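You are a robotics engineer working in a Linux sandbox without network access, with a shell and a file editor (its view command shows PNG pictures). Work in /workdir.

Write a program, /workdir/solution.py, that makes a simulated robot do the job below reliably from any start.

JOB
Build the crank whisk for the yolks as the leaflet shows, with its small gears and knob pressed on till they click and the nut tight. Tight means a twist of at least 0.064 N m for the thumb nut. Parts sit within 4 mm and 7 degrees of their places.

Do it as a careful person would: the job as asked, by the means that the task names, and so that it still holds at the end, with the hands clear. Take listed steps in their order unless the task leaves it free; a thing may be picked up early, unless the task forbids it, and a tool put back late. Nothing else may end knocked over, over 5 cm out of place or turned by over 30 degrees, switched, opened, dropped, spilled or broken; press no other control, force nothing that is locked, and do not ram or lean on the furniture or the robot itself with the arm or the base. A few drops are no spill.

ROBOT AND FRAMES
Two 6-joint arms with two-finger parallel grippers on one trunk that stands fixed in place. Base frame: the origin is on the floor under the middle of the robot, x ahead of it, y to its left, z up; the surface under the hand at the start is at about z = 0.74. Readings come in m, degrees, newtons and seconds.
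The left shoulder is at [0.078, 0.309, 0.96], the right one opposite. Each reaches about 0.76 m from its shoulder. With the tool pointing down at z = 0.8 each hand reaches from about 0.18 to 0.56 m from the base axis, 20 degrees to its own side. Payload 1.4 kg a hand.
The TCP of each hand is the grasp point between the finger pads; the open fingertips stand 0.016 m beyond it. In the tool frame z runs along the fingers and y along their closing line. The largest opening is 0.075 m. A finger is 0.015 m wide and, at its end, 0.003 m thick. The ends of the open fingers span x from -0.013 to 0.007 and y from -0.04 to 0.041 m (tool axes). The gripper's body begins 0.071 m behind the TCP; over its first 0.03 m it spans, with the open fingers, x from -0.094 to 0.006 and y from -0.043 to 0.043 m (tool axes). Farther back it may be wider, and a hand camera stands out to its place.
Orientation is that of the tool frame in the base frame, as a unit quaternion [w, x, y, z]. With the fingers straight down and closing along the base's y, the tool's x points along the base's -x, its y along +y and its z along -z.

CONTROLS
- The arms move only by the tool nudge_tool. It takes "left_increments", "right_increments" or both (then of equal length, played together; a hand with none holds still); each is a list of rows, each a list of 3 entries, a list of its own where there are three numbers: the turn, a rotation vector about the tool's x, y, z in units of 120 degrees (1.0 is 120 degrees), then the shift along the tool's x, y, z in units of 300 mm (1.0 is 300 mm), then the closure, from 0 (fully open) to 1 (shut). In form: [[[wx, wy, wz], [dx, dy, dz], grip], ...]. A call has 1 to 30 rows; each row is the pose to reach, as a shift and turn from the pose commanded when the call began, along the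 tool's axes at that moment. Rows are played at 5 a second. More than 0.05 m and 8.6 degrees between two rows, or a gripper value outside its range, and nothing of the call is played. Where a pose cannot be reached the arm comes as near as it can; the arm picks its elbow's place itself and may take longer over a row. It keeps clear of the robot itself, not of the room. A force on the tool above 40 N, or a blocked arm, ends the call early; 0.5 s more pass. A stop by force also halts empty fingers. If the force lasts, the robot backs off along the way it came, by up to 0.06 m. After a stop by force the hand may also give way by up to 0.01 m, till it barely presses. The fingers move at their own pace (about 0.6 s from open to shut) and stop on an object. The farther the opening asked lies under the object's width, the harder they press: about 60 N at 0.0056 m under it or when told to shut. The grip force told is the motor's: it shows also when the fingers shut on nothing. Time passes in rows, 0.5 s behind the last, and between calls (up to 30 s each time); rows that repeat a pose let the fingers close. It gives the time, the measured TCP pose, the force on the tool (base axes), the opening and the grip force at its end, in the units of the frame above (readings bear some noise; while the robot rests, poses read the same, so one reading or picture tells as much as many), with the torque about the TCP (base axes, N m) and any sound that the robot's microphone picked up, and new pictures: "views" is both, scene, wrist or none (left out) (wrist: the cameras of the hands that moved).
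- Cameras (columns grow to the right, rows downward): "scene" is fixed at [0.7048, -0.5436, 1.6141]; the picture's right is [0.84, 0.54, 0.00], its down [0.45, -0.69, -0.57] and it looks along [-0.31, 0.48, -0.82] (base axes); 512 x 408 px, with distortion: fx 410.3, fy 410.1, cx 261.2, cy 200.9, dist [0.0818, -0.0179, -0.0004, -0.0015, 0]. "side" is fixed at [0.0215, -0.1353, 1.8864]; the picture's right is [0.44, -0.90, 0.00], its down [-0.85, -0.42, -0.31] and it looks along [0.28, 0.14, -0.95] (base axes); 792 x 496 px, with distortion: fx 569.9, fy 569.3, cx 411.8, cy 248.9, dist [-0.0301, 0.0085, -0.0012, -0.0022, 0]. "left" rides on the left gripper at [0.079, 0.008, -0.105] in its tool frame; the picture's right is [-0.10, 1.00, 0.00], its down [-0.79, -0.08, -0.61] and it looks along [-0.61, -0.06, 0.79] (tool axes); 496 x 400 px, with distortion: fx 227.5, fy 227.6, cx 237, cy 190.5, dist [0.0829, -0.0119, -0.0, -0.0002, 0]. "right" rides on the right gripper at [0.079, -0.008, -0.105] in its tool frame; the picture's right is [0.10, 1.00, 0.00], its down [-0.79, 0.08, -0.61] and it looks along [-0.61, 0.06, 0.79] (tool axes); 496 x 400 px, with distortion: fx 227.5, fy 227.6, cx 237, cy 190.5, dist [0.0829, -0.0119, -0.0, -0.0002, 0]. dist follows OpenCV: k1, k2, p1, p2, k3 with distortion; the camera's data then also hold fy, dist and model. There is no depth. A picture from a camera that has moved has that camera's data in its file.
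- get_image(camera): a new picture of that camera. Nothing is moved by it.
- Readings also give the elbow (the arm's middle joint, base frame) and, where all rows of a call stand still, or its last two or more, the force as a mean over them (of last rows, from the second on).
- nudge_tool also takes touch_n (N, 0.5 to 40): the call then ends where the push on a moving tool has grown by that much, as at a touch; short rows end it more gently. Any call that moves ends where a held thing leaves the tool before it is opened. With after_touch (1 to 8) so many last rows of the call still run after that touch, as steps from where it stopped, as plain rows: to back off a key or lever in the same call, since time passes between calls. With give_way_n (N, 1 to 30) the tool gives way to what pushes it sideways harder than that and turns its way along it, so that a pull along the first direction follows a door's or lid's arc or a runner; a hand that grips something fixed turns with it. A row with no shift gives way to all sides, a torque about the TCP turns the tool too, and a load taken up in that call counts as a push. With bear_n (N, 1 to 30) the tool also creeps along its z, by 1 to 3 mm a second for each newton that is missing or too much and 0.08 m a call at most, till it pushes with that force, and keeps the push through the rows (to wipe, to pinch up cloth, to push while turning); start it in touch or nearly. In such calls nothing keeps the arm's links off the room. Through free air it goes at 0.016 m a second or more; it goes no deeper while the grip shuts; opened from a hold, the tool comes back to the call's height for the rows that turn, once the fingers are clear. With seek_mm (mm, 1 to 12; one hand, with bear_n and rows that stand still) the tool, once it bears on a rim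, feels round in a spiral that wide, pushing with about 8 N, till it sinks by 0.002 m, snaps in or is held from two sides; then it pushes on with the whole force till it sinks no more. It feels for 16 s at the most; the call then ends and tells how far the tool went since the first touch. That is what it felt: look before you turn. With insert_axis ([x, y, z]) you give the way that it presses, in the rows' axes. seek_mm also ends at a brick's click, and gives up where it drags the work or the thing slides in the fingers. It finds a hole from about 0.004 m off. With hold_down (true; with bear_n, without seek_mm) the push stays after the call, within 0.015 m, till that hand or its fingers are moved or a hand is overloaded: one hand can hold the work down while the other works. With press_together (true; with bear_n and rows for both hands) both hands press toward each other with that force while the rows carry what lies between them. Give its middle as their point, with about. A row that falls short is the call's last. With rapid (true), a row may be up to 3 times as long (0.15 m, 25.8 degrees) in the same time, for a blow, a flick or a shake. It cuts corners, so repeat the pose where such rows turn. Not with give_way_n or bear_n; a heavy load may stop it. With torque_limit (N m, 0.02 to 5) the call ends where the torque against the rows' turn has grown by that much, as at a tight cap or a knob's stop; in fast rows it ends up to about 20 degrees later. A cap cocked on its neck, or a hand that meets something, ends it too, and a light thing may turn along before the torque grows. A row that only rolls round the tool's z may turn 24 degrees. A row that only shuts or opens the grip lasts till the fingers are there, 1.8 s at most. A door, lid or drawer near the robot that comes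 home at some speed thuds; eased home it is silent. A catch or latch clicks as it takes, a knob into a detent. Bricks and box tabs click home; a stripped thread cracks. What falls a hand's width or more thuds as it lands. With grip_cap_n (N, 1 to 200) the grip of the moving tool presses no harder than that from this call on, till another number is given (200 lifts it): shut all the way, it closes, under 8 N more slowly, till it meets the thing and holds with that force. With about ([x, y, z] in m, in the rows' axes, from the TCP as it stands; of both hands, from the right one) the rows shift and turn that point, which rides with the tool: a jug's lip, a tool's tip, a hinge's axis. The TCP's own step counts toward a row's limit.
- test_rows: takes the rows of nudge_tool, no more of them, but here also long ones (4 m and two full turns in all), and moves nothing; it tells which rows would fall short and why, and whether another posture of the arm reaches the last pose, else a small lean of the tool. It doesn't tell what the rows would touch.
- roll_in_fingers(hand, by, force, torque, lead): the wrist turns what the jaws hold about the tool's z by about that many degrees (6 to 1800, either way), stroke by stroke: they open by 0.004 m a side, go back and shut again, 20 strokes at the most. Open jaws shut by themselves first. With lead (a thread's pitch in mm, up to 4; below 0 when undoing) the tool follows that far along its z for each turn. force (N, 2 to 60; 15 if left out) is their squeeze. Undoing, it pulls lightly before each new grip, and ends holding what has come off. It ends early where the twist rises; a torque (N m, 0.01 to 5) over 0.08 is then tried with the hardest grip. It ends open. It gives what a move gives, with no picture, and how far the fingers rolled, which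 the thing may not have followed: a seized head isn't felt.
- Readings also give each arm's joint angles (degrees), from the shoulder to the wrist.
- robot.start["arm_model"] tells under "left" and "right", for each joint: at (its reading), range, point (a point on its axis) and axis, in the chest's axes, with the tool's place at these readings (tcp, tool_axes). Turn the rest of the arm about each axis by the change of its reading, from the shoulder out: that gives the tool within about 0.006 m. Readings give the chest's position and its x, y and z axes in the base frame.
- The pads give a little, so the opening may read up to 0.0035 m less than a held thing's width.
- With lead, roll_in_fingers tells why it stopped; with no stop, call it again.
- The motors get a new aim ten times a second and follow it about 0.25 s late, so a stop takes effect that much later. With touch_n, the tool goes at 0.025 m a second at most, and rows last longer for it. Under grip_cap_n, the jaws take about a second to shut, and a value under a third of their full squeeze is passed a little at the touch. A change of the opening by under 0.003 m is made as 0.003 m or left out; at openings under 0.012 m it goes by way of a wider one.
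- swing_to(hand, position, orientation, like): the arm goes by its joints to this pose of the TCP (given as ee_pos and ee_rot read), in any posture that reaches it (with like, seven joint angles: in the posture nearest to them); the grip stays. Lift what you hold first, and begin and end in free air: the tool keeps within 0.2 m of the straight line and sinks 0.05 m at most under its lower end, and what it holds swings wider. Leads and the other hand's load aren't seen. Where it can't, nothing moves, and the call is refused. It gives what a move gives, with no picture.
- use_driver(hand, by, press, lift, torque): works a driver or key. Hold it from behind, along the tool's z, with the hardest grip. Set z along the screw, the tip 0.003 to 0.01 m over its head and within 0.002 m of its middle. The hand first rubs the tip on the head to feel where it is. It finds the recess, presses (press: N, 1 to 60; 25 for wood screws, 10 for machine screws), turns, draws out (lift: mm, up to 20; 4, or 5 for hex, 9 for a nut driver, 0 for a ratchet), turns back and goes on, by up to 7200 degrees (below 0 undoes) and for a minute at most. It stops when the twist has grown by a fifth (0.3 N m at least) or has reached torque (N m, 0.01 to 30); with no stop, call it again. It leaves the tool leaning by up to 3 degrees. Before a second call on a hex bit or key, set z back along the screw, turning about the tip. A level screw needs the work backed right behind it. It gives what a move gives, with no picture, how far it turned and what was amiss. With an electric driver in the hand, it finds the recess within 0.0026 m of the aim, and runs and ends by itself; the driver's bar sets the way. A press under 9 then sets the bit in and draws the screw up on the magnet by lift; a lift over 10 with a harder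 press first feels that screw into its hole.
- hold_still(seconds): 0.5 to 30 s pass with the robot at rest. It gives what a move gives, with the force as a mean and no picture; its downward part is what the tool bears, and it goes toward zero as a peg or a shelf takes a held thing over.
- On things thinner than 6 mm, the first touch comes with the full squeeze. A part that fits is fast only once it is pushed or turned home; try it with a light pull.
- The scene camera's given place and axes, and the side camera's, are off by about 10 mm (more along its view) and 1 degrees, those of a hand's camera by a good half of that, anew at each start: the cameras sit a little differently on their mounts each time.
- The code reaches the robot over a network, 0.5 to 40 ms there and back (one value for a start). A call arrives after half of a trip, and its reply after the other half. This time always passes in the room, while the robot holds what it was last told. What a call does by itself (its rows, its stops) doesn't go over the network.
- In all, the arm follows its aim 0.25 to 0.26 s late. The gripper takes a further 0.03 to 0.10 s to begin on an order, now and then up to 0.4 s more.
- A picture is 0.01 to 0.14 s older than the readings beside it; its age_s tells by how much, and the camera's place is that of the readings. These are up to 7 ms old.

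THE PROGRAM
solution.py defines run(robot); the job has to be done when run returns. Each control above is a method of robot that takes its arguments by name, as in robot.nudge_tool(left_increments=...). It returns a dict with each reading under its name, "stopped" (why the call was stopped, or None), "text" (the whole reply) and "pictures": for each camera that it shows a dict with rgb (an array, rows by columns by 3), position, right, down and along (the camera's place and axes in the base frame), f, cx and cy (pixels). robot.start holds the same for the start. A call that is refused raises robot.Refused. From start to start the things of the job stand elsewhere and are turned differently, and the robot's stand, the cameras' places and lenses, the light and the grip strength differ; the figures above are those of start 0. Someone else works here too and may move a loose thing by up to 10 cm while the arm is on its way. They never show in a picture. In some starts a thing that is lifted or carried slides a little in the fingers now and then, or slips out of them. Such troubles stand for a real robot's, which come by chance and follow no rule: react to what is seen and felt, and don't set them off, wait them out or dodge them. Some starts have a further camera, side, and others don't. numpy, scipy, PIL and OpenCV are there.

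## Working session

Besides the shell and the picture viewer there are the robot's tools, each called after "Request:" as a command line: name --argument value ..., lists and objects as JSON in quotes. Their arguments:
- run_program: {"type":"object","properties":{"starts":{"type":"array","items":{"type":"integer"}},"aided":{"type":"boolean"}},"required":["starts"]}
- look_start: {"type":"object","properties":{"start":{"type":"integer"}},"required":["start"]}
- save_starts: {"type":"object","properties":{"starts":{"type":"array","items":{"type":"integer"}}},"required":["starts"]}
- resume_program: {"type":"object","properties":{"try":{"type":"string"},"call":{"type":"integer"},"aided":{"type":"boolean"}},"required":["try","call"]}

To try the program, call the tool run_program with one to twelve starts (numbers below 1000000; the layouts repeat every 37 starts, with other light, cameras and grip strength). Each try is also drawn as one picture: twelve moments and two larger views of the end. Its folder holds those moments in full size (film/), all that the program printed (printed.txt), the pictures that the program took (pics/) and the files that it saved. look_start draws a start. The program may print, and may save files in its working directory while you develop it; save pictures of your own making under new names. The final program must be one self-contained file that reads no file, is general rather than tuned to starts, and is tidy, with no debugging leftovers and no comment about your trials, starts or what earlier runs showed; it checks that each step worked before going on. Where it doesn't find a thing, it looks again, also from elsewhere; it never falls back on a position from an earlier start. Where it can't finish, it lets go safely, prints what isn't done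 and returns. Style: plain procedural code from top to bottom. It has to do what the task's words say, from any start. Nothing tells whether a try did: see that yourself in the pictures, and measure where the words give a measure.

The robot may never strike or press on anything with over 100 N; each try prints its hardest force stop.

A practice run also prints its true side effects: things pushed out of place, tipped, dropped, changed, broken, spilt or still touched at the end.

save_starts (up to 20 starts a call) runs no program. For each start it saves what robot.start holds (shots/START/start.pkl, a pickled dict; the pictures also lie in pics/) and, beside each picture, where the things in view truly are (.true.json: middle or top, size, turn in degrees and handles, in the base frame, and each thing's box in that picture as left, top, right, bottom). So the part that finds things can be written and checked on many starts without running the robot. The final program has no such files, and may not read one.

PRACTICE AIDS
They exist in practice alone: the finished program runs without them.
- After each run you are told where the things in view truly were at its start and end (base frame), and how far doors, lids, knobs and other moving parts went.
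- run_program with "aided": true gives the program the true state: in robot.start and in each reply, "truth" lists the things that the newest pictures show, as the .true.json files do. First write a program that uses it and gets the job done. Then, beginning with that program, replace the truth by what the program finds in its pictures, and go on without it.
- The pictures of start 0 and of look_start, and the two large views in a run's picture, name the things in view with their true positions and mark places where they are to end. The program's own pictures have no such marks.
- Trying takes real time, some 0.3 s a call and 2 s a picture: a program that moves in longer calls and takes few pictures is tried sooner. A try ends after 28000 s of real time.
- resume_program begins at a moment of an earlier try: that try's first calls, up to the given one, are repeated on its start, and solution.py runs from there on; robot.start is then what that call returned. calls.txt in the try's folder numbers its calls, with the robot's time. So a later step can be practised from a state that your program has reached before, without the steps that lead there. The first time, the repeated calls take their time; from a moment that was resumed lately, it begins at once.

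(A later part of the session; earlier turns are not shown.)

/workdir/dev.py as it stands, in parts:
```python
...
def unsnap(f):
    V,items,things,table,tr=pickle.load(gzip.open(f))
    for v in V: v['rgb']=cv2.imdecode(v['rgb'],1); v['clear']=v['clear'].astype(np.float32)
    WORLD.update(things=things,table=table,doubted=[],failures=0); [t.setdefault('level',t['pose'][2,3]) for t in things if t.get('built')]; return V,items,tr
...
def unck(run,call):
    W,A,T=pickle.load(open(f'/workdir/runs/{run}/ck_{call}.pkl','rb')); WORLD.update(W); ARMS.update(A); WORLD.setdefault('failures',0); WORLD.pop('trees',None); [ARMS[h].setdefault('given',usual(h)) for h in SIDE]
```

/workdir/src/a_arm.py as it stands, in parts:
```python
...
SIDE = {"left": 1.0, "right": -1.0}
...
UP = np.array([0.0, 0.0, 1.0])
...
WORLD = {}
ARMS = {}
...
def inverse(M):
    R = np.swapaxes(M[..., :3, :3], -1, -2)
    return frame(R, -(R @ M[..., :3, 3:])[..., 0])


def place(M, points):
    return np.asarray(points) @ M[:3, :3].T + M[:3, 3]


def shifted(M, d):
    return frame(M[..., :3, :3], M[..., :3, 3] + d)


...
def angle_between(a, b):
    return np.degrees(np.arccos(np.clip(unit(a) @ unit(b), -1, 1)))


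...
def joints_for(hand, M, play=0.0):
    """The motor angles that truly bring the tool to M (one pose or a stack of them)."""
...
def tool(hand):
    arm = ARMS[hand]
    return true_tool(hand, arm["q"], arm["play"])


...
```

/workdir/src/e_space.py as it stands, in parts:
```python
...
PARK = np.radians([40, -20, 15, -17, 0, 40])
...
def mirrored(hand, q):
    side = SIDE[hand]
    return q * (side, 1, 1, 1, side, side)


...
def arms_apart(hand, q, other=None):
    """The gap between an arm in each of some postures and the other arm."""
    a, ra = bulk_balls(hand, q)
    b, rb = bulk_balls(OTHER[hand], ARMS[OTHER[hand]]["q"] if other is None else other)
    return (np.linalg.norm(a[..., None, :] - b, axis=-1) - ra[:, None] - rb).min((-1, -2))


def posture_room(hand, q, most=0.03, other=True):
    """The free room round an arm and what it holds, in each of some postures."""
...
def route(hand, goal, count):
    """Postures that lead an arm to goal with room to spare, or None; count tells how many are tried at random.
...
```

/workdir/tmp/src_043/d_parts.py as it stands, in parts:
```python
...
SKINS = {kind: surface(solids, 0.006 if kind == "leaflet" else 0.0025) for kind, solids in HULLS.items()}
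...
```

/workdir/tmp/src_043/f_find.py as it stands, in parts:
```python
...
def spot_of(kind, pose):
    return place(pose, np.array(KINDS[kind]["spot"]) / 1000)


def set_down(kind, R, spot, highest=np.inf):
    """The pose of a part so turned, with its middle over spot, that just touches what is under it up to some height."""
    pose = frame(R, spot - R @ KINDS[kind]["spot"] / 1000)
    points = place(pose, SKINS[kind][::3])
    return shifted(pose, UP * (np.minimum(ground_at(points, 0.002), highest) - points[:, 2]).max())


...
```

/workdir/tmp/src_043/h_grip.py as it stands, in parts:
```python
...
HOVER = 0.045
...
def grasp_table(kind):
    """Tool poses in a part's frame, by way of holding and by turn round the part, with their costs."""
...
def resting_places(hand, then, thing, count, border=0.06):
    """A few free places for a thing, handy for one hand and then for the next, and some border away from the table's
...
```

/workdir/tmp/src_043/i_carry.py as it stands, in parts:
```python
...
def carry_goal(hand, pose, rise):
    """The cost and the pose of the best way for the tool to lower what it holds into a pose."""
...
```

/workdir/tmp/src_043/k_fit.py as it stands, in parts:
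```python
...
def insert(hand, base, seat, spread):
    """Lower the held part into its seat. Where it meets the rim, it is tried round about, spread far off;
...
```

View /workdir/tmp/a.png

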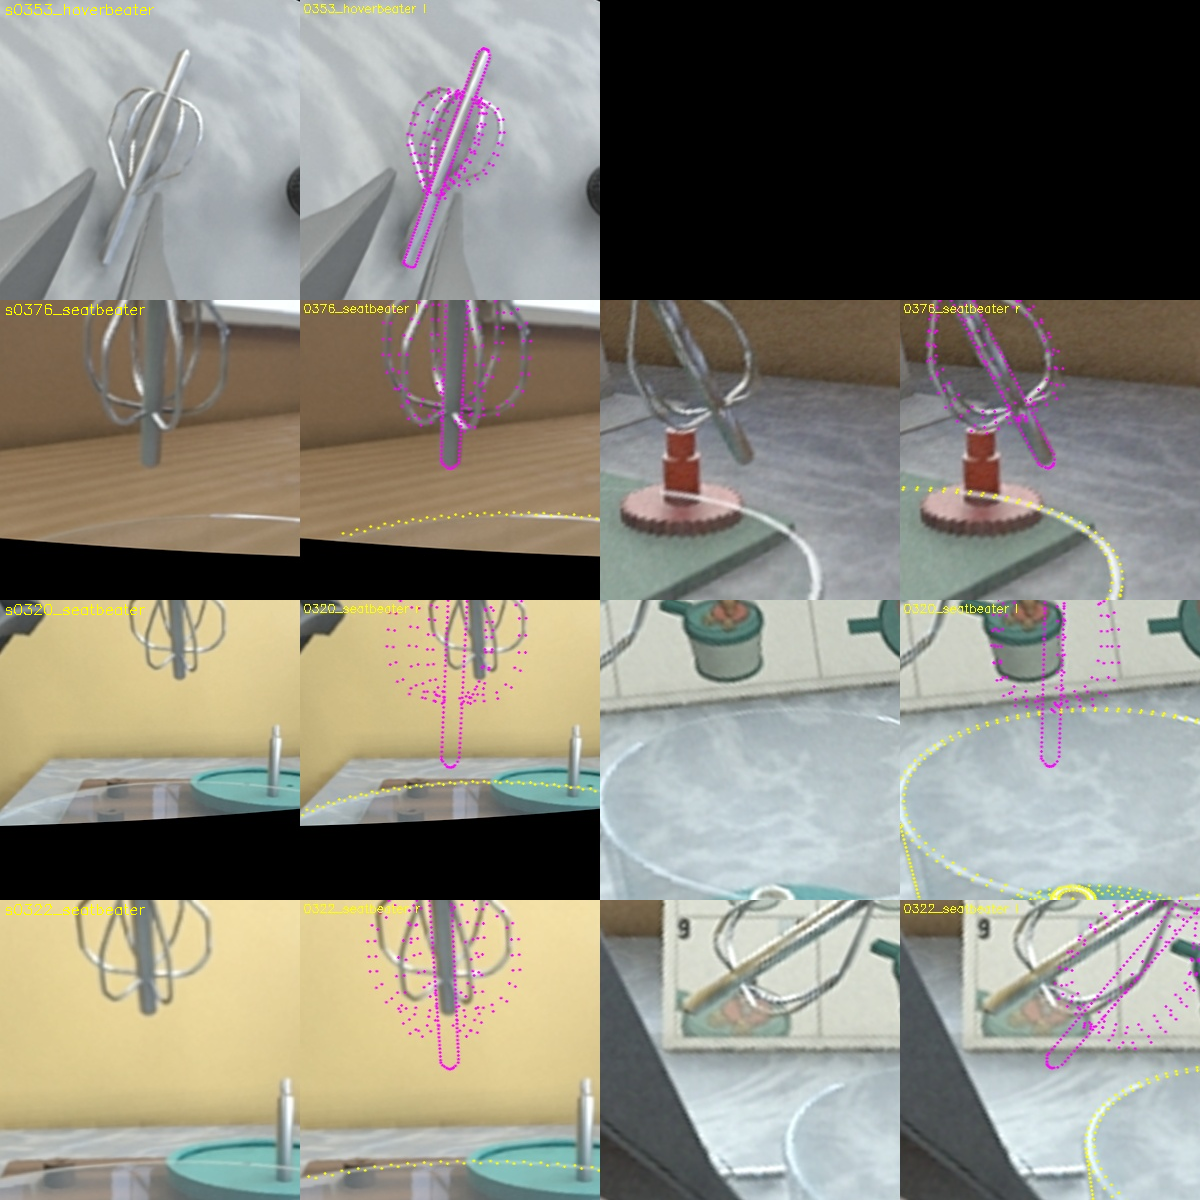

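View /workdir/runs/050_start500500/film.png

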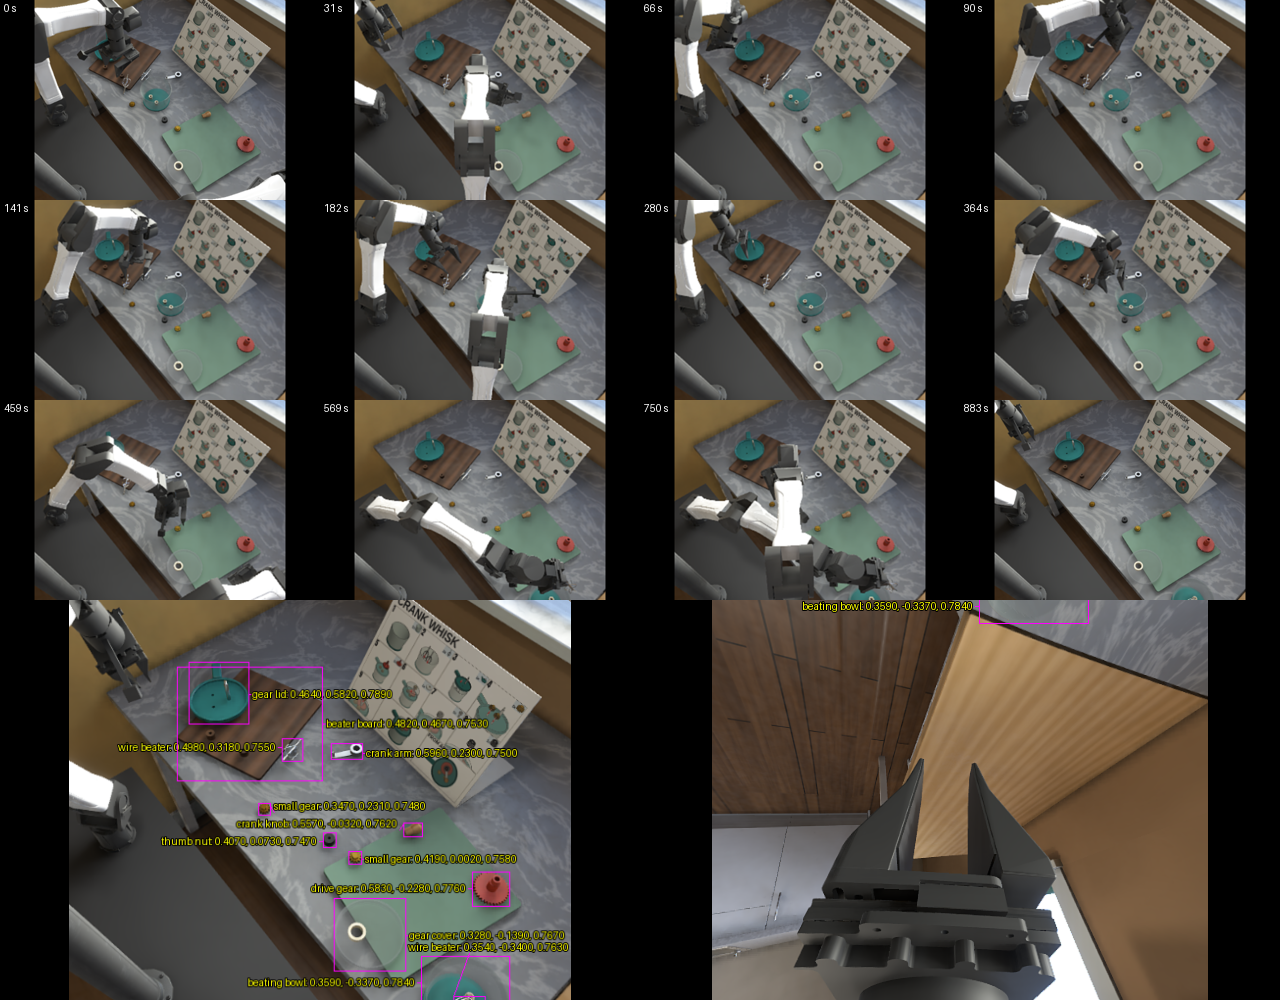

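```bash
cd /workdir && grep -n "def hunt_pose" -A22 src/c_fit.py; grep -n "def search_pose" -A26 src/c_fit.py;  grep -n "def track_pose" -A12 src/c_fit.py; grep -n "def on_table" -A10 src/*_*.py | cut -c1-170; cat > t94.py <<'EOF'
from dev import *
def state(run,ck,snapname,hand):
    unck(run,ck); V,items,tr=unsnap(f'runs/{run}/{snapname}.pgz')
    for v in V: ARMS[v['hand']].update(q=v['q'],play=v['play'],gap=v['gap'],aim=v['q'])
    th=min((t for t in WORLD['things'] if t['kind']==items[0][0]),key=lambda t:np.abs(t['pose']-items[0][1]).max())
    ARMS[hand].update(held=th,hold=inverse(tool(hand))@items[0][1]); return V,items,tr
if __name__=='__main__':
  for run,ck,s,h in (('050_start500500',215,'s0376_seatbeater','left'),('050_start216',155,'s0322_seatbeater','right')):
    V,items,tr=state(run,ck,s,h); print(run,WORLD['table'],[np.degrees(a['q']) for a in ARMS.values()])
    thing=ARMS[h]['held']; print('room here',posture_room(h,ARMS[h]['q'][None]),posture_room(h,ARMS[h]['q'][None],other=False), 'hold',ARMS[h]['hold'][:3,2],1000*ARMS[h]['hold'][:3,3])
    options=[]
    for rest, releases in resting_places(h, h, thing, 4, 0.12):
        as_held = set_down(thing["kind"], thing["pose"][:3, :3], spot_of(thing["kind"], rest))
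        releases += [(extra + 3, shifted(pose, UP * 0.005)) for extra, pose in releases] + [(20, as_held)]
        options += [(extra + carry_goal(h, pose, HOVER)[0], pose) for extra, pose in releases]
    options.sort(key=lambda o:o[0])
    for c,p in options[:4]:
        g=carry_goal(h,p,HOVER)[1]; q=joints_for(h,shifted(g,UP*HOVER)); print(round(c,1),spot_of('beater',p),angle_between(p[:3,2],UP),np.degrees(q),posture_room(h,q[None]),arms_apart(h,q),route(h,q,120) is not None)
    for hh in SIDE: print('park',hh,route(hh,mirrored(hh,PARK),120) is not None, arms_apart(hh,mirrored(hh,PARK)))
EOF
python t94.py; python - <<'EOF'
import sys; sys.path.insert(0,'/workdir')
from dev import *
V,items,tr=unsnap('/workdir/runs/050_start216/s0346_inspectbeater.pgz'); print(spot_of('beater',items[0][1]))
EOF
```

```text
221:def hunt_pose(solids, pose, views, spread, covers=(), pivot=None):
222-    """Narrow a cloud of poses down to the one that the pictures show best."""
223-    random = np.random.default_rng(0)
224-    lever = np.zeros(3) if pivot is None else pose[:3, 3] - pivot
225-    scale = np.array(spread) * np.r_[[1e-3] * 3, [np.pi / 180] * 3]
226-    scores = twist_scores(solids, pose, views, covers, 0.002)
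227-    cloud = random.normal(size=(900, 6))
228-    for blur, keep, step in ((2.0, 60, 0.4), (1.0, 40, 0.25), (1.0, 30, 0.15), (0.0, 20, 0.1), (0.0, 10, 0.05),
229-                             (0.0, 1, 0)):
230-        twists = cloud * scale
231-        twists[:, :3] += np.cross(twists[:, 3:], lever)
232-        best = np.argsort(0.002 * (cloud ** 2).sum(1) - scores(twists, blur))[:keep]
233-        cloud = np.r_[cloud[best], cloud[random.choice(best, 300)] + step * random.normal(size=(300, 6))]
234-    return nudged(pose, twists[best[0]])
235-
236-
237-def track_pose(solids, pose, views, spread, covers=(), pivot=None):
238-    """Fit a pose closely; one that lies farther off is taken where the pictures show it clearly better."""
239-    near, far = (fit_pose(solids, start, views, spread, covers, (3, 2, 1.5, 1.5))
240-                 for start in (pose, hunt_pose(solids, pose, views, spread, covers, pivot)))
241-    return far if support(solids, far, views, covers) > 1.06 * support(solids, near, views, covers) else near
242-
243-
212:def search_pose(solids, poses, views, shifts, blur, covers=()):
213-    """Try each pose with each shift; returns the best shift of each pose as (score, pose), best first."""
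214-    ranked = []
215-    for pose in poses:
216-        scores = twist_scores(solids, pose, views, covers)(np.c_[shifts, 0 * shifts], blur)
217-        ranked.append((scores.max(), shifted(pose, shifts[scores.argmax()])))
218-    return sorted(ranked, key=lambda entry: -entry[0])
219-
220-
221-def hunt_pose(solids, pose, views, spread, covers=(), pivot=None):
222-    """Narrow a cloud of poses down to the one that the pictures show best."""
223-    random = np.random.default_rng(0)
224-    lever = np.zeros(3) if pivot is None else pose[:3, 3] - pivot
225-    scale = np.array(spread) * np.r_[[1e-3] * 3, [np.pi / 180] * 3]
226-    scores = twist_scores(solids, pose, views, covers, 0.002)
227-    cloud = random.normal(size=(900, 6))
228-    for blur, keep, step in ((2.0, 60, 0.4), (1.0, 40, 0.25), (1.0, 30, 0.15), (0.0, 20, 0.1), (0.0, 10, 0.05),
229-                             (0.0, 1, 0)):
230-        twists = cloud * scale
231-        twists[:, :3] += np.cross(twists[:, 3:], lever)
232-        best = np.argsort(0.002 * (cloud ** 2).sum(1) - scores(twists, blur))[:keep]
233-        cloud = np.r_[cloud[best], cloud[random.choice(best, 300)] + step * random.normal(size=(300, 6))]
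234-    return nudged(pose, twists[best[0]])
235-
236-
237-def track_pose(solids, pose, views, spread, covers=(), pivot=None):
238-    """Fit a pose closely; one that lies farther off is taken where the pictures show it clearly better."""
237:def track_pose(solids, pose, views, spread, covers=(), pivot=None):
238-    """Fit a pose closely; one that lies farther off is taken where the pictures show it clearly better."""
239-    near, far = (fit_pose(solids, start, views, spread, covers, (3, 2, 1.5, 1.5))
240-                 for start in (pose, hunt_pose(solids, pose, views, spread, covers, pivot)))
241-    return far if support(solids, far, views, covers) > 1.06 * support(solids, near, views, covers) else near
242-
243-
244-def apparent_pose(solids, pose, view, across, along, covers):
245-    """Where one picture shows a thing, which may be some mm off across and along the line of sight."""
246-    sight = unit(pose[:3, 3] - view["camera"][:3, 3])
247-    side = unit(np.cross(view["camera"][:3, 1], sight))
248-    axes = frame(np.array([side, np.cross(sight, side), sight]))
249-    edge_field(view)
src/f_find.py:71:def on_table(points, margin=0.0):
src/f_find.py-72-    front, right, left = WORLD["table"]
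src/f_find.py-73-    x, y = points[..., 0], points[..., 1]
src/f_find.py-74-    return (x > front + margin) & (y > right + margin) & (y < left - margin)
src/f_find.py-75-
src/f_find.py-76-
src/f_find.py-77-def find_table(chart):
src/f_find.py-78-    """The table's front edge and its two sides; the wall stands at the left one."""
src/f_find.py-79-    x, y = chart["grid"][:, 0, 0], chart["grid"][0, :, 1]
src/f_find.py-80-    grey = (np.abs(chart["shades"][..., :2]).max(-1) < 0.09) & (chart["shades"][..., 2] > -0.4) & chart["seen"]
src/f_find.py-81-    front = x[np.argmax(gaussian_filter1d(grey[:, (y > -0.3) & (y < 0.5)].mean(1), 1) > 0.45)]
050_start500500 (np.float64(0.2540000000000001), np.float64(-0.4359999999999997), np.float64(0.7840000000000003)) [array([-69.85,  60.9 , -36.57, -95.75,  26.91,  10.05]), array([-55.84,  37.58,  15.97, -32.83,  40.3 ,   5.74])]
room here [0.02] [0.02] hold [-0.7   0.   -0.71] [50.72 -1.26 68.14]
20.9 [0.48 0.4  0.79] 27.32218529320081 [  33.46   17.29   50.61 -127.96  -44.1    -7.64] [0.03] 0.5744660949042533 True
20.9 [0.48 0.4  0.79] 27.32218529320081 [  33.46   17.29   50.61 -127.96  -44.1    -7.64] [0.03] 0.5744660949042533 True
20.9 [0.48 0.4  0.79] 27.32218529320081 [  33.46   17.29   50.61 -127.96  -44.1    -7.64] [0.03] 0.5744660949042533 True
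20.9 [0.48 0.41 0.79] 27.32218529320081 [  33.46   17.29   50.61 -127.96  -44.1    -7.64] [0.03] 0.5744660949042533 True
park left True 0.5390244867785426
park right True 0.016605846411881134
050_start216 (np.float64(0.30200000000000016), np.float64(-0.48799999999999977), np.float64(0.7320000000000002)) [array([ 16.64,  -2.31,  63.52, -88.77, -36.05,  56.43]), array([  42.96,   42.83,   -1.94, -108.04,   35.32,   11.61])]
room here [0.03] [0.03] hold [-0.57  0.02 -0.82] [36.3  -0.96 81.92]
20.5 [ 0.39 -0.4   0.78] 37.33756421107088 [-28.05  22.6   14.78 -38.15   1.84 -69.47] [0.03] 0.4813239161341178 True
20.5 [ 0.39 -0.4   0.78] 37.33756421107088 [-28.05  22.6   14.78 -38.15   1.84 -69.47] [0.03] 0.4813239161341178 True
20.5 [ 0.39 -0.4   0.78] 37.33756421107088 [-28.05  22.6   14.78 -38.15   1.84 -69.47] [0.03] 0.4813239161341178 True
20.5 [ 0.39 -0.4   0.78] 37.33756421107088 [-28.05  22.6   14.78 -38.15   1.84 -69.47] [0.03] 0.4813239161341177 True
park left True 0.23162149855553676
park right True 0.4612364951854648
[ 0.42 -0.41  0.76]
```

```bash
cd /workdir && cat > t95.py <<'EOF'
import glob,re,numpy as np
rows=[]
for f in sorted(glob.glob('runs/0[345]*_start*/log.txt')):
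    if int(f[5:8])<35: continue
    plan=None;fresh=False
    for l in open(f):
        m=re.search(r'plan beater (\w+) .*lean (-?\d+) take (\S+) own (\S+)',l)
        if m: plan=m.groups()
        m=re.search(r'gripped beater gap (\S+) (\S+) off \[(.*?)\]',l)
        if m: fresh=True; g=m.groups()
        m=re.search(r'hold beater (\S+) \[(.*?)\]',l)
        if m and fresh and plan and float(m[1])>0.7:
            fresh=False; t=np.array(m[2].split(),float); rows.append((f[5:-8],plan[0][0],int(plan[1]),float(plan[3]),g[0],g[1],round(t[4],1),round(np.linalg.norm(t[:3]),1)))
print(len(rows)); 
for r in sorted(rows,key=lambda r:-abs(r[6]))[:22]: print(*r)
from collections import defaultdict
d=defaultdict(list)
for r in rows: d[r[2],r[3]].append(r[6])
for k in sorted(d): print(k,len(d[k]),np.round(np.percentile(d[k],[0,50,100]),1))
EOF
python t95.py; N=4 ./B 050 | grep -v "^\[.*base" | cut -c1-200 | grep -E "==|TROUBLE|thud|leant|RESYNC|BARRED|REACH" | grep -v "finds no way" | head -50
```

```text
104
050_start216 r 72 2.831 4.6 59.3 -37.4 60.2
050_start500500 l 72 2.831 4.8 55.2 -26.0 39.9
040_start77 l 72 3.262 3.7 53.6 4.1 0.9
040_start74 l 78 3.584 4.6 59.8 -3.6 7.1
038_start52 l 72 3.491 4.8 54.2 -3.3 6.6
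050_start700777 l 66 2.995 4.7 59.8 3.3 1.9
038_start57 l 72 2.831 4.8 50.0 -2.9 4.2
043_start107 l 72 2.831 4.9 50.5 -2.8 3.5
050_start700777 l 48 1.734 4.7 60.4 2.6 4.8
050_start114 l 72 3.262 4.8 53.3 -2.5 5.3
038_start44 l 72 3.834 4.3 52.1 2.4 1.4
038_start49 l 78 3.584 4.6 52.0 -2.4 3.9
040_start97 l 72 2.787 4.6 52.4 -2.4 4.9
040_start93 l 78 3.584 4.7 49.4 -2.3 6.1
050_start100 l 72 3.491 4.7 50.9 -2.3 4.9
038_start83 l 78 3.584 4.6 50.2 -2.2 4.2
042_start78 l 72 3.262 4.6 59.5 -2.2 3.3
050_start220 l 78 3.584 4.6 53.1 -2.0 3.6
037_start50 l 72 3.262 4.9 49.7 -1.9 4.4
040_start79 l 72 3.262 4.7 58.4 -1.9 4.9
040_start79 l 72 2.831 4.7 57.4 1.9 1.8
043_start106 l 78 3.561 4.5 49.8 1.9 3.8
(48, 1.734) 1 [2.6 2.6 2.6]
(60, 2.737) 1 [-1.2 -1.2 -1.2]
(66, 2.538) 1 [-1.7 -1.7 -1.7]
(66, 2.559) 5 [-0.8  0.   0.9]
(66, 2.995) 2 [-0.9  1.2  3.3]
(66, 3.09) 3 [-1.5 -0.5 -0.2]
(72, 2.787) 3 [-2.4 -1.1  1.5]
(72, 2.831) 13 [-37.4  -1.3   1.9]
(72, 3.262) 32 [-2.5 -0.4  4.1]
(72, 3.491) 7 [-3.3 -1.1  0.3]
(72, 3.834) 1 [2.4 2.4 2.4]
(78, 3.561) 13 [-1.5 -0.5  1.9]
(78, 3.584) 21 [-3.6 -0.8  0.3]
(78, 4.199) 1 [1.2 1.2 1.2]
== 050_start100 [2168 1006s]
== 050_start114 [1792 458s]
[463 234s] TROUBLE something pushes the fingers off the lid ['place_part', 'fetch', 'pick']
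== 050_start127 [1727 532s]
== 050_start147 [1600 474s]
== 050_start216 [1496 1323s]
[322 208s] TROUBLE the beater cannot be brought home as it is held ['place_part', 'line_up']
[338 209s]   > nudge heard: thud
[1460 1322s] TROUBLE no beater is to be seen ['place_part', 'fetch', 'loose']
[1468 1322s] TROUBLE no beater is to be seen ['place_part', 'fetch', 'loose']
== 050_start217 [1921 500s]
[529 256s]   > nudge heard: thud | stopped in row 12 (left hand): the held thing left the tool
[529 256s] TROUBLE the right arm was stopped on its way: stopped in row 12 (left hand): the held thing left the tool ['place_part', 'line_up', 'hover_over', 'watch', 'pee
[722 306s] RESYNC left [-0.23 -3.7  -9.42] [0.49 0.36 0.05] [ 0.11 -0.77  0.53 -0.01  0.24 -0.09]
== 050_start220 [1503 456s]
[146 24s] BARRED right [ 83.  24.  23. -59. -43.  51.] 0.016 0.096 right hand would fall short: row 7, 8, 9, 10, 11, 12 (row 7: the arm would meet the robot's body; short
== 050_start222 [1573 477s]
[149 24s] BARRED right [ 79.   8.  30. -53.   1.  93.] 0.006 0.104 right hand would fall short: row 9, 10, 11, 12, 13 (row 9: the arm would meet the robot's body; short b
[199 197s] TROUBLE the left arm was stopped on its way: stopped in row 16 (left hand): the held thing left the tool ['place_part', 'fetch', 'put', 'go_to', 'travel']
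[1482 448s] BARRED right [  63.   10.   46. -105.  -42.  -31.] -0.003 0.233 right hand would fall short: row 3, 4, 5, 6, 7 (row 3: the arm would meet the robot's body; sh
== 050_start229 [2244 542s]
[631 290s] TROUBLE the lid does not go into its seat ['place_part']
== 050_start500500 [526 431s]
[376 254s] TROUBLE the beater cannot be brought home as it is held ['place_part', 'line_up']
== 050_start700777 [2040 511s]
[156 24s] BARRED right [ 77.  26.  22. -56. -42.  50.] 0.01 0.118 right hand would fall short: row 7, 8, 9, 10, 11 (row 7: the arm would meet the robot's body; short by 0
[442 249s] TROUBLE the fingers do not get round the beater ['place_part', 'fetch', 'pick']
[470 253s] TROUBLE the fingers do not get round the beater ['place_part', 'fetch', 'pick']
[498 258s] TROUBLE the fingers do not get round the beater ['place_part', 'fetch', 'pick']
== 050_start812345 [1675 481s]
[268 191s] BARRED left [-56.  39.  15. -24. -10. -79.] 0.003 0.253 left hand would fall short: row 15, 16, 17, 18 (row 15: the arm would meet the robot's body; short by 0
[276 193s] RESYNC left [ -3.49 -12.79  -1.39] [-1.02 -0.17 -1.5 ] [-0.08  0.29 -0.1   0.36  0.06 -1.14]
[316 195s] TROUBLE the right arm was stopped on its way: stopped in row 5 (right hand): the held thing left the tool ['place_part', 'fetch', 'put', 'go_to', 'travel']
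[1491 427s] TROUBLE something pushes the fingers off the knob ['place_part', 'fetch', 'pick']
```

```bash
cd /workdir && cat > t96.py <<'EOF'
from dev import *
G,C=grasp_table('beater')
for g,c in zip(G[:,0],C[:,0]):
    lean=round(np.degrees(np.arctan2(g[0,2],-g[2,2])))
    if lean in (66,72,78,-60) and g[2,3]>0.04:
        line=np.arange(72,97,0.5)[:,None]*UP/1000; x,_,z=1000*place(inverse(g),line).T
        ok=(z < 14.5) & (z > -10) & (x < 5.3) & (x > np.maximum(0.94 * z - 17.8, -12))
        print(lean,round(c,3),'contact',1000*line[ok][[0,-1],2],'x',x[ok][[0,-1]],'z',z[ok][[0,-1]],'end at',x[-1].round(1),z[-1].round(1))
print(SKINS['beater'][:,2].max())
import re
for f in sorted(glob.glob('runs/0[345]*_start*/log.txt')):
    if int(f[5:8])<35: continue
    plan=None
    for l in open(f):
        m=re.search(r'plan (.*?) (left|right) .*lean (-?\d+) take (\S+) own (\S+) ?(\w*)',l)
        if m: plan=m.groups()
        if 'gripped' in l: g=l.split('gripped')[1][:30].strip()
        if ('TROUBLE' in l and ('left the tool' in l or 'slipped out' in l or 'not in the fingers' in l)): print(f[5:-8],plan,g,l.split('TROUBLE')[1][:30])
EOF
python t96.py
```

```text
-60 3.166 contact [72.  79.5] x [-1.37  5.13] z [12.8   9.05] end at 19.9 0.5
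-60 2.674 contact [72. 80.] x [-1.87  5.06] z [9.8 5.8] end at 19.4 -2.5
-60 2.893 contact [76.5 87. ] x [-4.11  4.98] z [14.38  9.13] end at 13.2 4.4
-60 2.348 contact [75.  87.5] x [-5.91  4.92] z [12.13  5.88] end at 12.7 1.4
-60 2.131 contact [72.5 88.5] x [-8.74  5.12] z [9.38 1.38] end at 12.0 -2.6
-60 2.893 contact [84.5 95. ] x [-3.82  5.27] z [14.22  8.97] end at 6.6 8.2
-60 2.326 contact [82.5 95.5] x [-6.05  5.21] z [12.22  5.72] end at 6.1 5.2
-60 2.131 contact [80. 96.] x [-8.88  4.97] z [9.47 1.47] end at 5.4 1.2
-60 3.766 contact [92.  96.5] x [-3.96 -0.07] z [14.3  12.05] end at -0.1 12.0
-60 2.876 contact [90.  96.5] x [-6.2  -0.57] z [12.3   9.05] end at -0.6 9.1
-60 2.449 contact [88.  96.5] x [-8.59 -1.23] z [9.3  5.05] end at -1.2 5.0
66 3.09 contact [72.  83.5] x [  0.41 -10.09] z [12.71  8.03] end at -22.0 2.7
66 2.559 contact [72. 85.] x [ -0.09 -11.96] z [9.71 4.42] end at -22.5 -0.3
66 2.995 contact [75.5 91. ] x [ 4.22 -9.94] z [14.4  8.1] end at -15.0 5.9
66 2.538 contact [74.  92.5] x [  5.09 -11.81] z [12.01  4.49] end at -15.5 2.9
66 2.355 contact [73.5 91.5] x [  4.88 -11.56] z [8.21 0.89] end at -16.1 -1.1
66 2.995 contact [83.  96.5] x [ 4.37 -7.96] z [14.47  8.98] end at -8.0 9.0
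66 2.538 contact [81.5 96.5] x [ 5.24 -8.46] z [12.08  5.98] end at -8.5 6.0
66 2.355 contact [81.  96.5] x [ 5.03 -9.13] z [8.28 1.98] end at -9.1 2.0
66 3.757 contact [91.  96.5] x [ 4.07 -0.96] z [14.33 12.1 ] end at -1.0 12.1
66 3.033 contact [89.5 96.5] x [ 4.94 -1.46] z [11.94  9.1 ] end at -1.5 9.1
66 2.725 contact [88.5 96.5] x [ 5.18 -2.12] z [8.35 5.1 ] end at -2.1 5.1
72 3.491 contact [72.  81.5] x [ 0.45 -8.58] z [12.61  9.67] end at -22.8 5.0
72 2.831 contact [72.  84.5] x [ -0.05 -11.94] z [9.61 5.75] end at -23.3 2.0
72 2.702 contact [72.  83.5] x [ -0.72 -11.65] z [5.61 2.06] end at -24.0 -2.0
72 3.262 contact [75. 89.] x [ 4.89 -8.43] z [14.05  9.72] end at -15.6 7.4
72 2.787 contact [74.5 92. ] x [  4.86 -11.78] z [11.21  5.8 ] end at -16.1 4.4
72 2.597 contact [73.5 91.5] x [  5.15 -11.97] z [7.51 1.95] end at -16.7 0.4
72 3.262 contact [82.5 96.5] x [ 5.05 -8.27] z [14.1   9.78] end at -8.3 9.8
72 2.787 contact [82.  96.5] x [ 5.02 -8.77] z [11.26  6.78] end at -8.8 6.8
72 2.597 contact [81.5 96.5] x [ 4.83 -9.43] z [7.41 2.78] end at -9.4 2.8
72 3.834 contact [90.  96.5] x [ 5.21 -0.98] z [14.15 12.15] end at -1.0 12.1
72 3.282 contact [89.5 96.5] x [ 5.18 -1.48] z [11.31  9.15] end at -1.5 9.1
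72 3.025 contact [89.  96.5] x [ 4.99 -2.14] z [7.46 5.15] end at -2.1 5.1
78 3.909 contact [72. 80.] x [ 0.48 -7.35] z [12.51 10.84] end at -23.5 7.4
78 3.175 contact [72. 83.] x [ -0.02 -10.78] z [9.51 7.22] end at -24.0 4.4
78 2.95 contact [72.  83.5] x [ -0.69 -11.94] z [5.51 3.12] end at -24.7 0.4
78 3.584 contact [75.  87.5] x [ 5.04 -7.18] z [13.48 10.88] end at -16.0 9.0
78 3.051 contact [74.5 90.5] x [  5.03 -10.62] z [10.58  7.26] end at -16.5 6.0
78 2.855 contact [74. 91.] x [  4.85 -11.77] z [6.69 3.15] end at -17.2 2.0
78 3.561 contact [82.5 95.5] x [ 5.21 -7.51] z [13.51 10.81] end at -8.5 10.6
78 3.051 contact [82.  96.5] x [ 5.19 -8.99] z [10.62  7.6 ] end at -9.0 7.6
78 2.855 contact [81.5 96.5] x [ 5.02 -9.65] z [6.72 3.6 ] end at -9.7 3.6
78 4.199 contact [90.5 96.5] x [ 4.88 -0.99] z [13.44 12.2 ] end at -1.0 12.2
78 3.622 contact [90.  96.5] x [ 4.87 -1.49] z [10.55  9.2 ] end at -1.5 9.2
78 3.283 contact [89.  96.5] x [ 5.18 -2.16] z [6.76 5.2 ] end at -2.2 5.2
0.09759999999999999
037_start45 None bowl gap 5.5 58.6 off [0.99 1  the right arm was stopped on 
037_start45 ('small gear', 'right', '0', '0.992', '1.755', '') small gear gap 20.6 56.4 off  the small gear is not in the 
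037_start45 ('drive gear', 'right', '18', '0.446', '1.054', '') drive gear gap 19.4 57.8 off  the drive gear is not in the 
038_start44 ('small gear', 'left', '0', '0.978', '1.755', '') small gear gap 20.3 49.9 off  the small gear is not in the 
040_start74 ('beater', 'left', '108', '0.449', '4.787', 'stage') beater gap 0.0 46.1 off [ 0.0  the beater is not in the fing
040_start78 ('beater', 'left', '78', '1.341', '4.199', '') beater gap 4.0 60.4 off [ 0.9  the left hand was stopped: st
040_start91 ('small gear', 'right', '84', '0.783', '4.485', '') small gear gap 20.0 50.8 off  the right arm was stopped on 
042_start78 None beater gap 4.7 60.0 off [-0.2  the beater has slipped out of
043_start102 ('beater', 'left', '78', '1.135', '3.584', '') beater gap 4.8 50.6 off [ 0.0  the beater is not in the fing
043_start102 ('beater', 'left', '108', '0.44', '4.787', 'stage') beater gap 4.8 51.4 off [ 0.2  the beater is not in the fing
043_start106 ('beater', 'left', '78', '0.98', '3.561', '') beater gap 4.5 49.8 off [-0.4  the left hand was stopped: st
043_start107 ('beater', 'right', '-60', '0.44', '2.479', 'stage') beater gap 13.5 50.1 off [-1.  the beater is not in the fing
043_start107 ('beater', 'left', '72', '1.176', '3.262', '') beater gap 4.6 49.8 off [ 0.4  the beater is not in the fing
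043_start107 ('cover', 'right', '24', '0.425', '1.66', '') cover gap 32.4 48.8 off [0.28  the right arm was stopped on 
050_start217 ('beater', 'left', '78', '1.027', '3.584', '') beater gap 4.4 49.3 off [0.01  the right arm was stopped on 
050_start222 ('beater', 'left', '96', '2.419', '5.085', 'stage') beater gap 4.4 59.8 off [-0.3  the left arm was stopped on i
050_start812345 ('beater', 'right', '-60', '0.823', '2.479', 'stage') beater gap 4.6 55.7 off [ 0.2  the right arm was stopped on 
```

```bash
cd /workdir && ls && wc -l src/*.py && cat final.sh build.sh
```

```text
B
L
__pycache__
ba0.py
ba1.py
ba2.py
ba3.py
build.sh
dev.py
dims.py
e.py
ed.py
ev.py
final.sh
kin0.py
meas.py
mont.py
nutlog.py
p1.py
pics
pl.py
runs
shots
solution.py
src
start0
survey_design.py
t.py
t2.py
t3.py
t4.py
t5.py
t6.py
t90.py
t91.py
t92.py
t93.py
t94.py
t95.py
t96.py
tmp
tr.py
   368 src/a_arm.py
   240 src/b_calib.py
    40 src/base.py
   256 src/c_fit.py
   102 src/d_parts.py
   200 src/e_space.py
    22 src/exp10.py
    23 src/exp11.py
    11 src/exp12.py
    19 src/exp13.py
     3 src/exp14.py
    16 src/exp15.py
    49 src/exp2.py
    53 src/exp3.py
    54 src/exp4.py
    13 src/exp5.py
     3 src/exp6.py
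    33 src/exp7.py
    44 src/exp8.py
    22 src/exp9.py
    30 src/exp_cal.py
    13 src/exp_move.py
   326 src/f_find.py
   194 src/g_look.py
   251 src/h_grip.py
   268 src/i_carry.py
   248 src/j_seat.py
   153 src/k_fit.py
   150 src/l_nut.py
   185 src/m_job.py
    77 src/zdev.py
  3466 total
#!/bin/bash
# final.sh: builds the self-contained solution.py without dev lines
cd /workdir; cat src/[a-y]_*.py | grep -v '#dev$' > solution.py; python3 -m py_compile solution.py && wc -l solution.py; python3 -m pyflakes solution.py 2>/dev/null; grep -n 'note(\|snap(\|checkpoint(\|DEV\|traceback' solution.py
#!/bin/bash
# build.sh [extra files]: concatenates src/[a-y]_*.py and the extras into solution.py
cd /workdir; cat src/[a-y]_*.py "$@" > solution.py; python3 -m py_compile solution.py && wc -l solution.py
```

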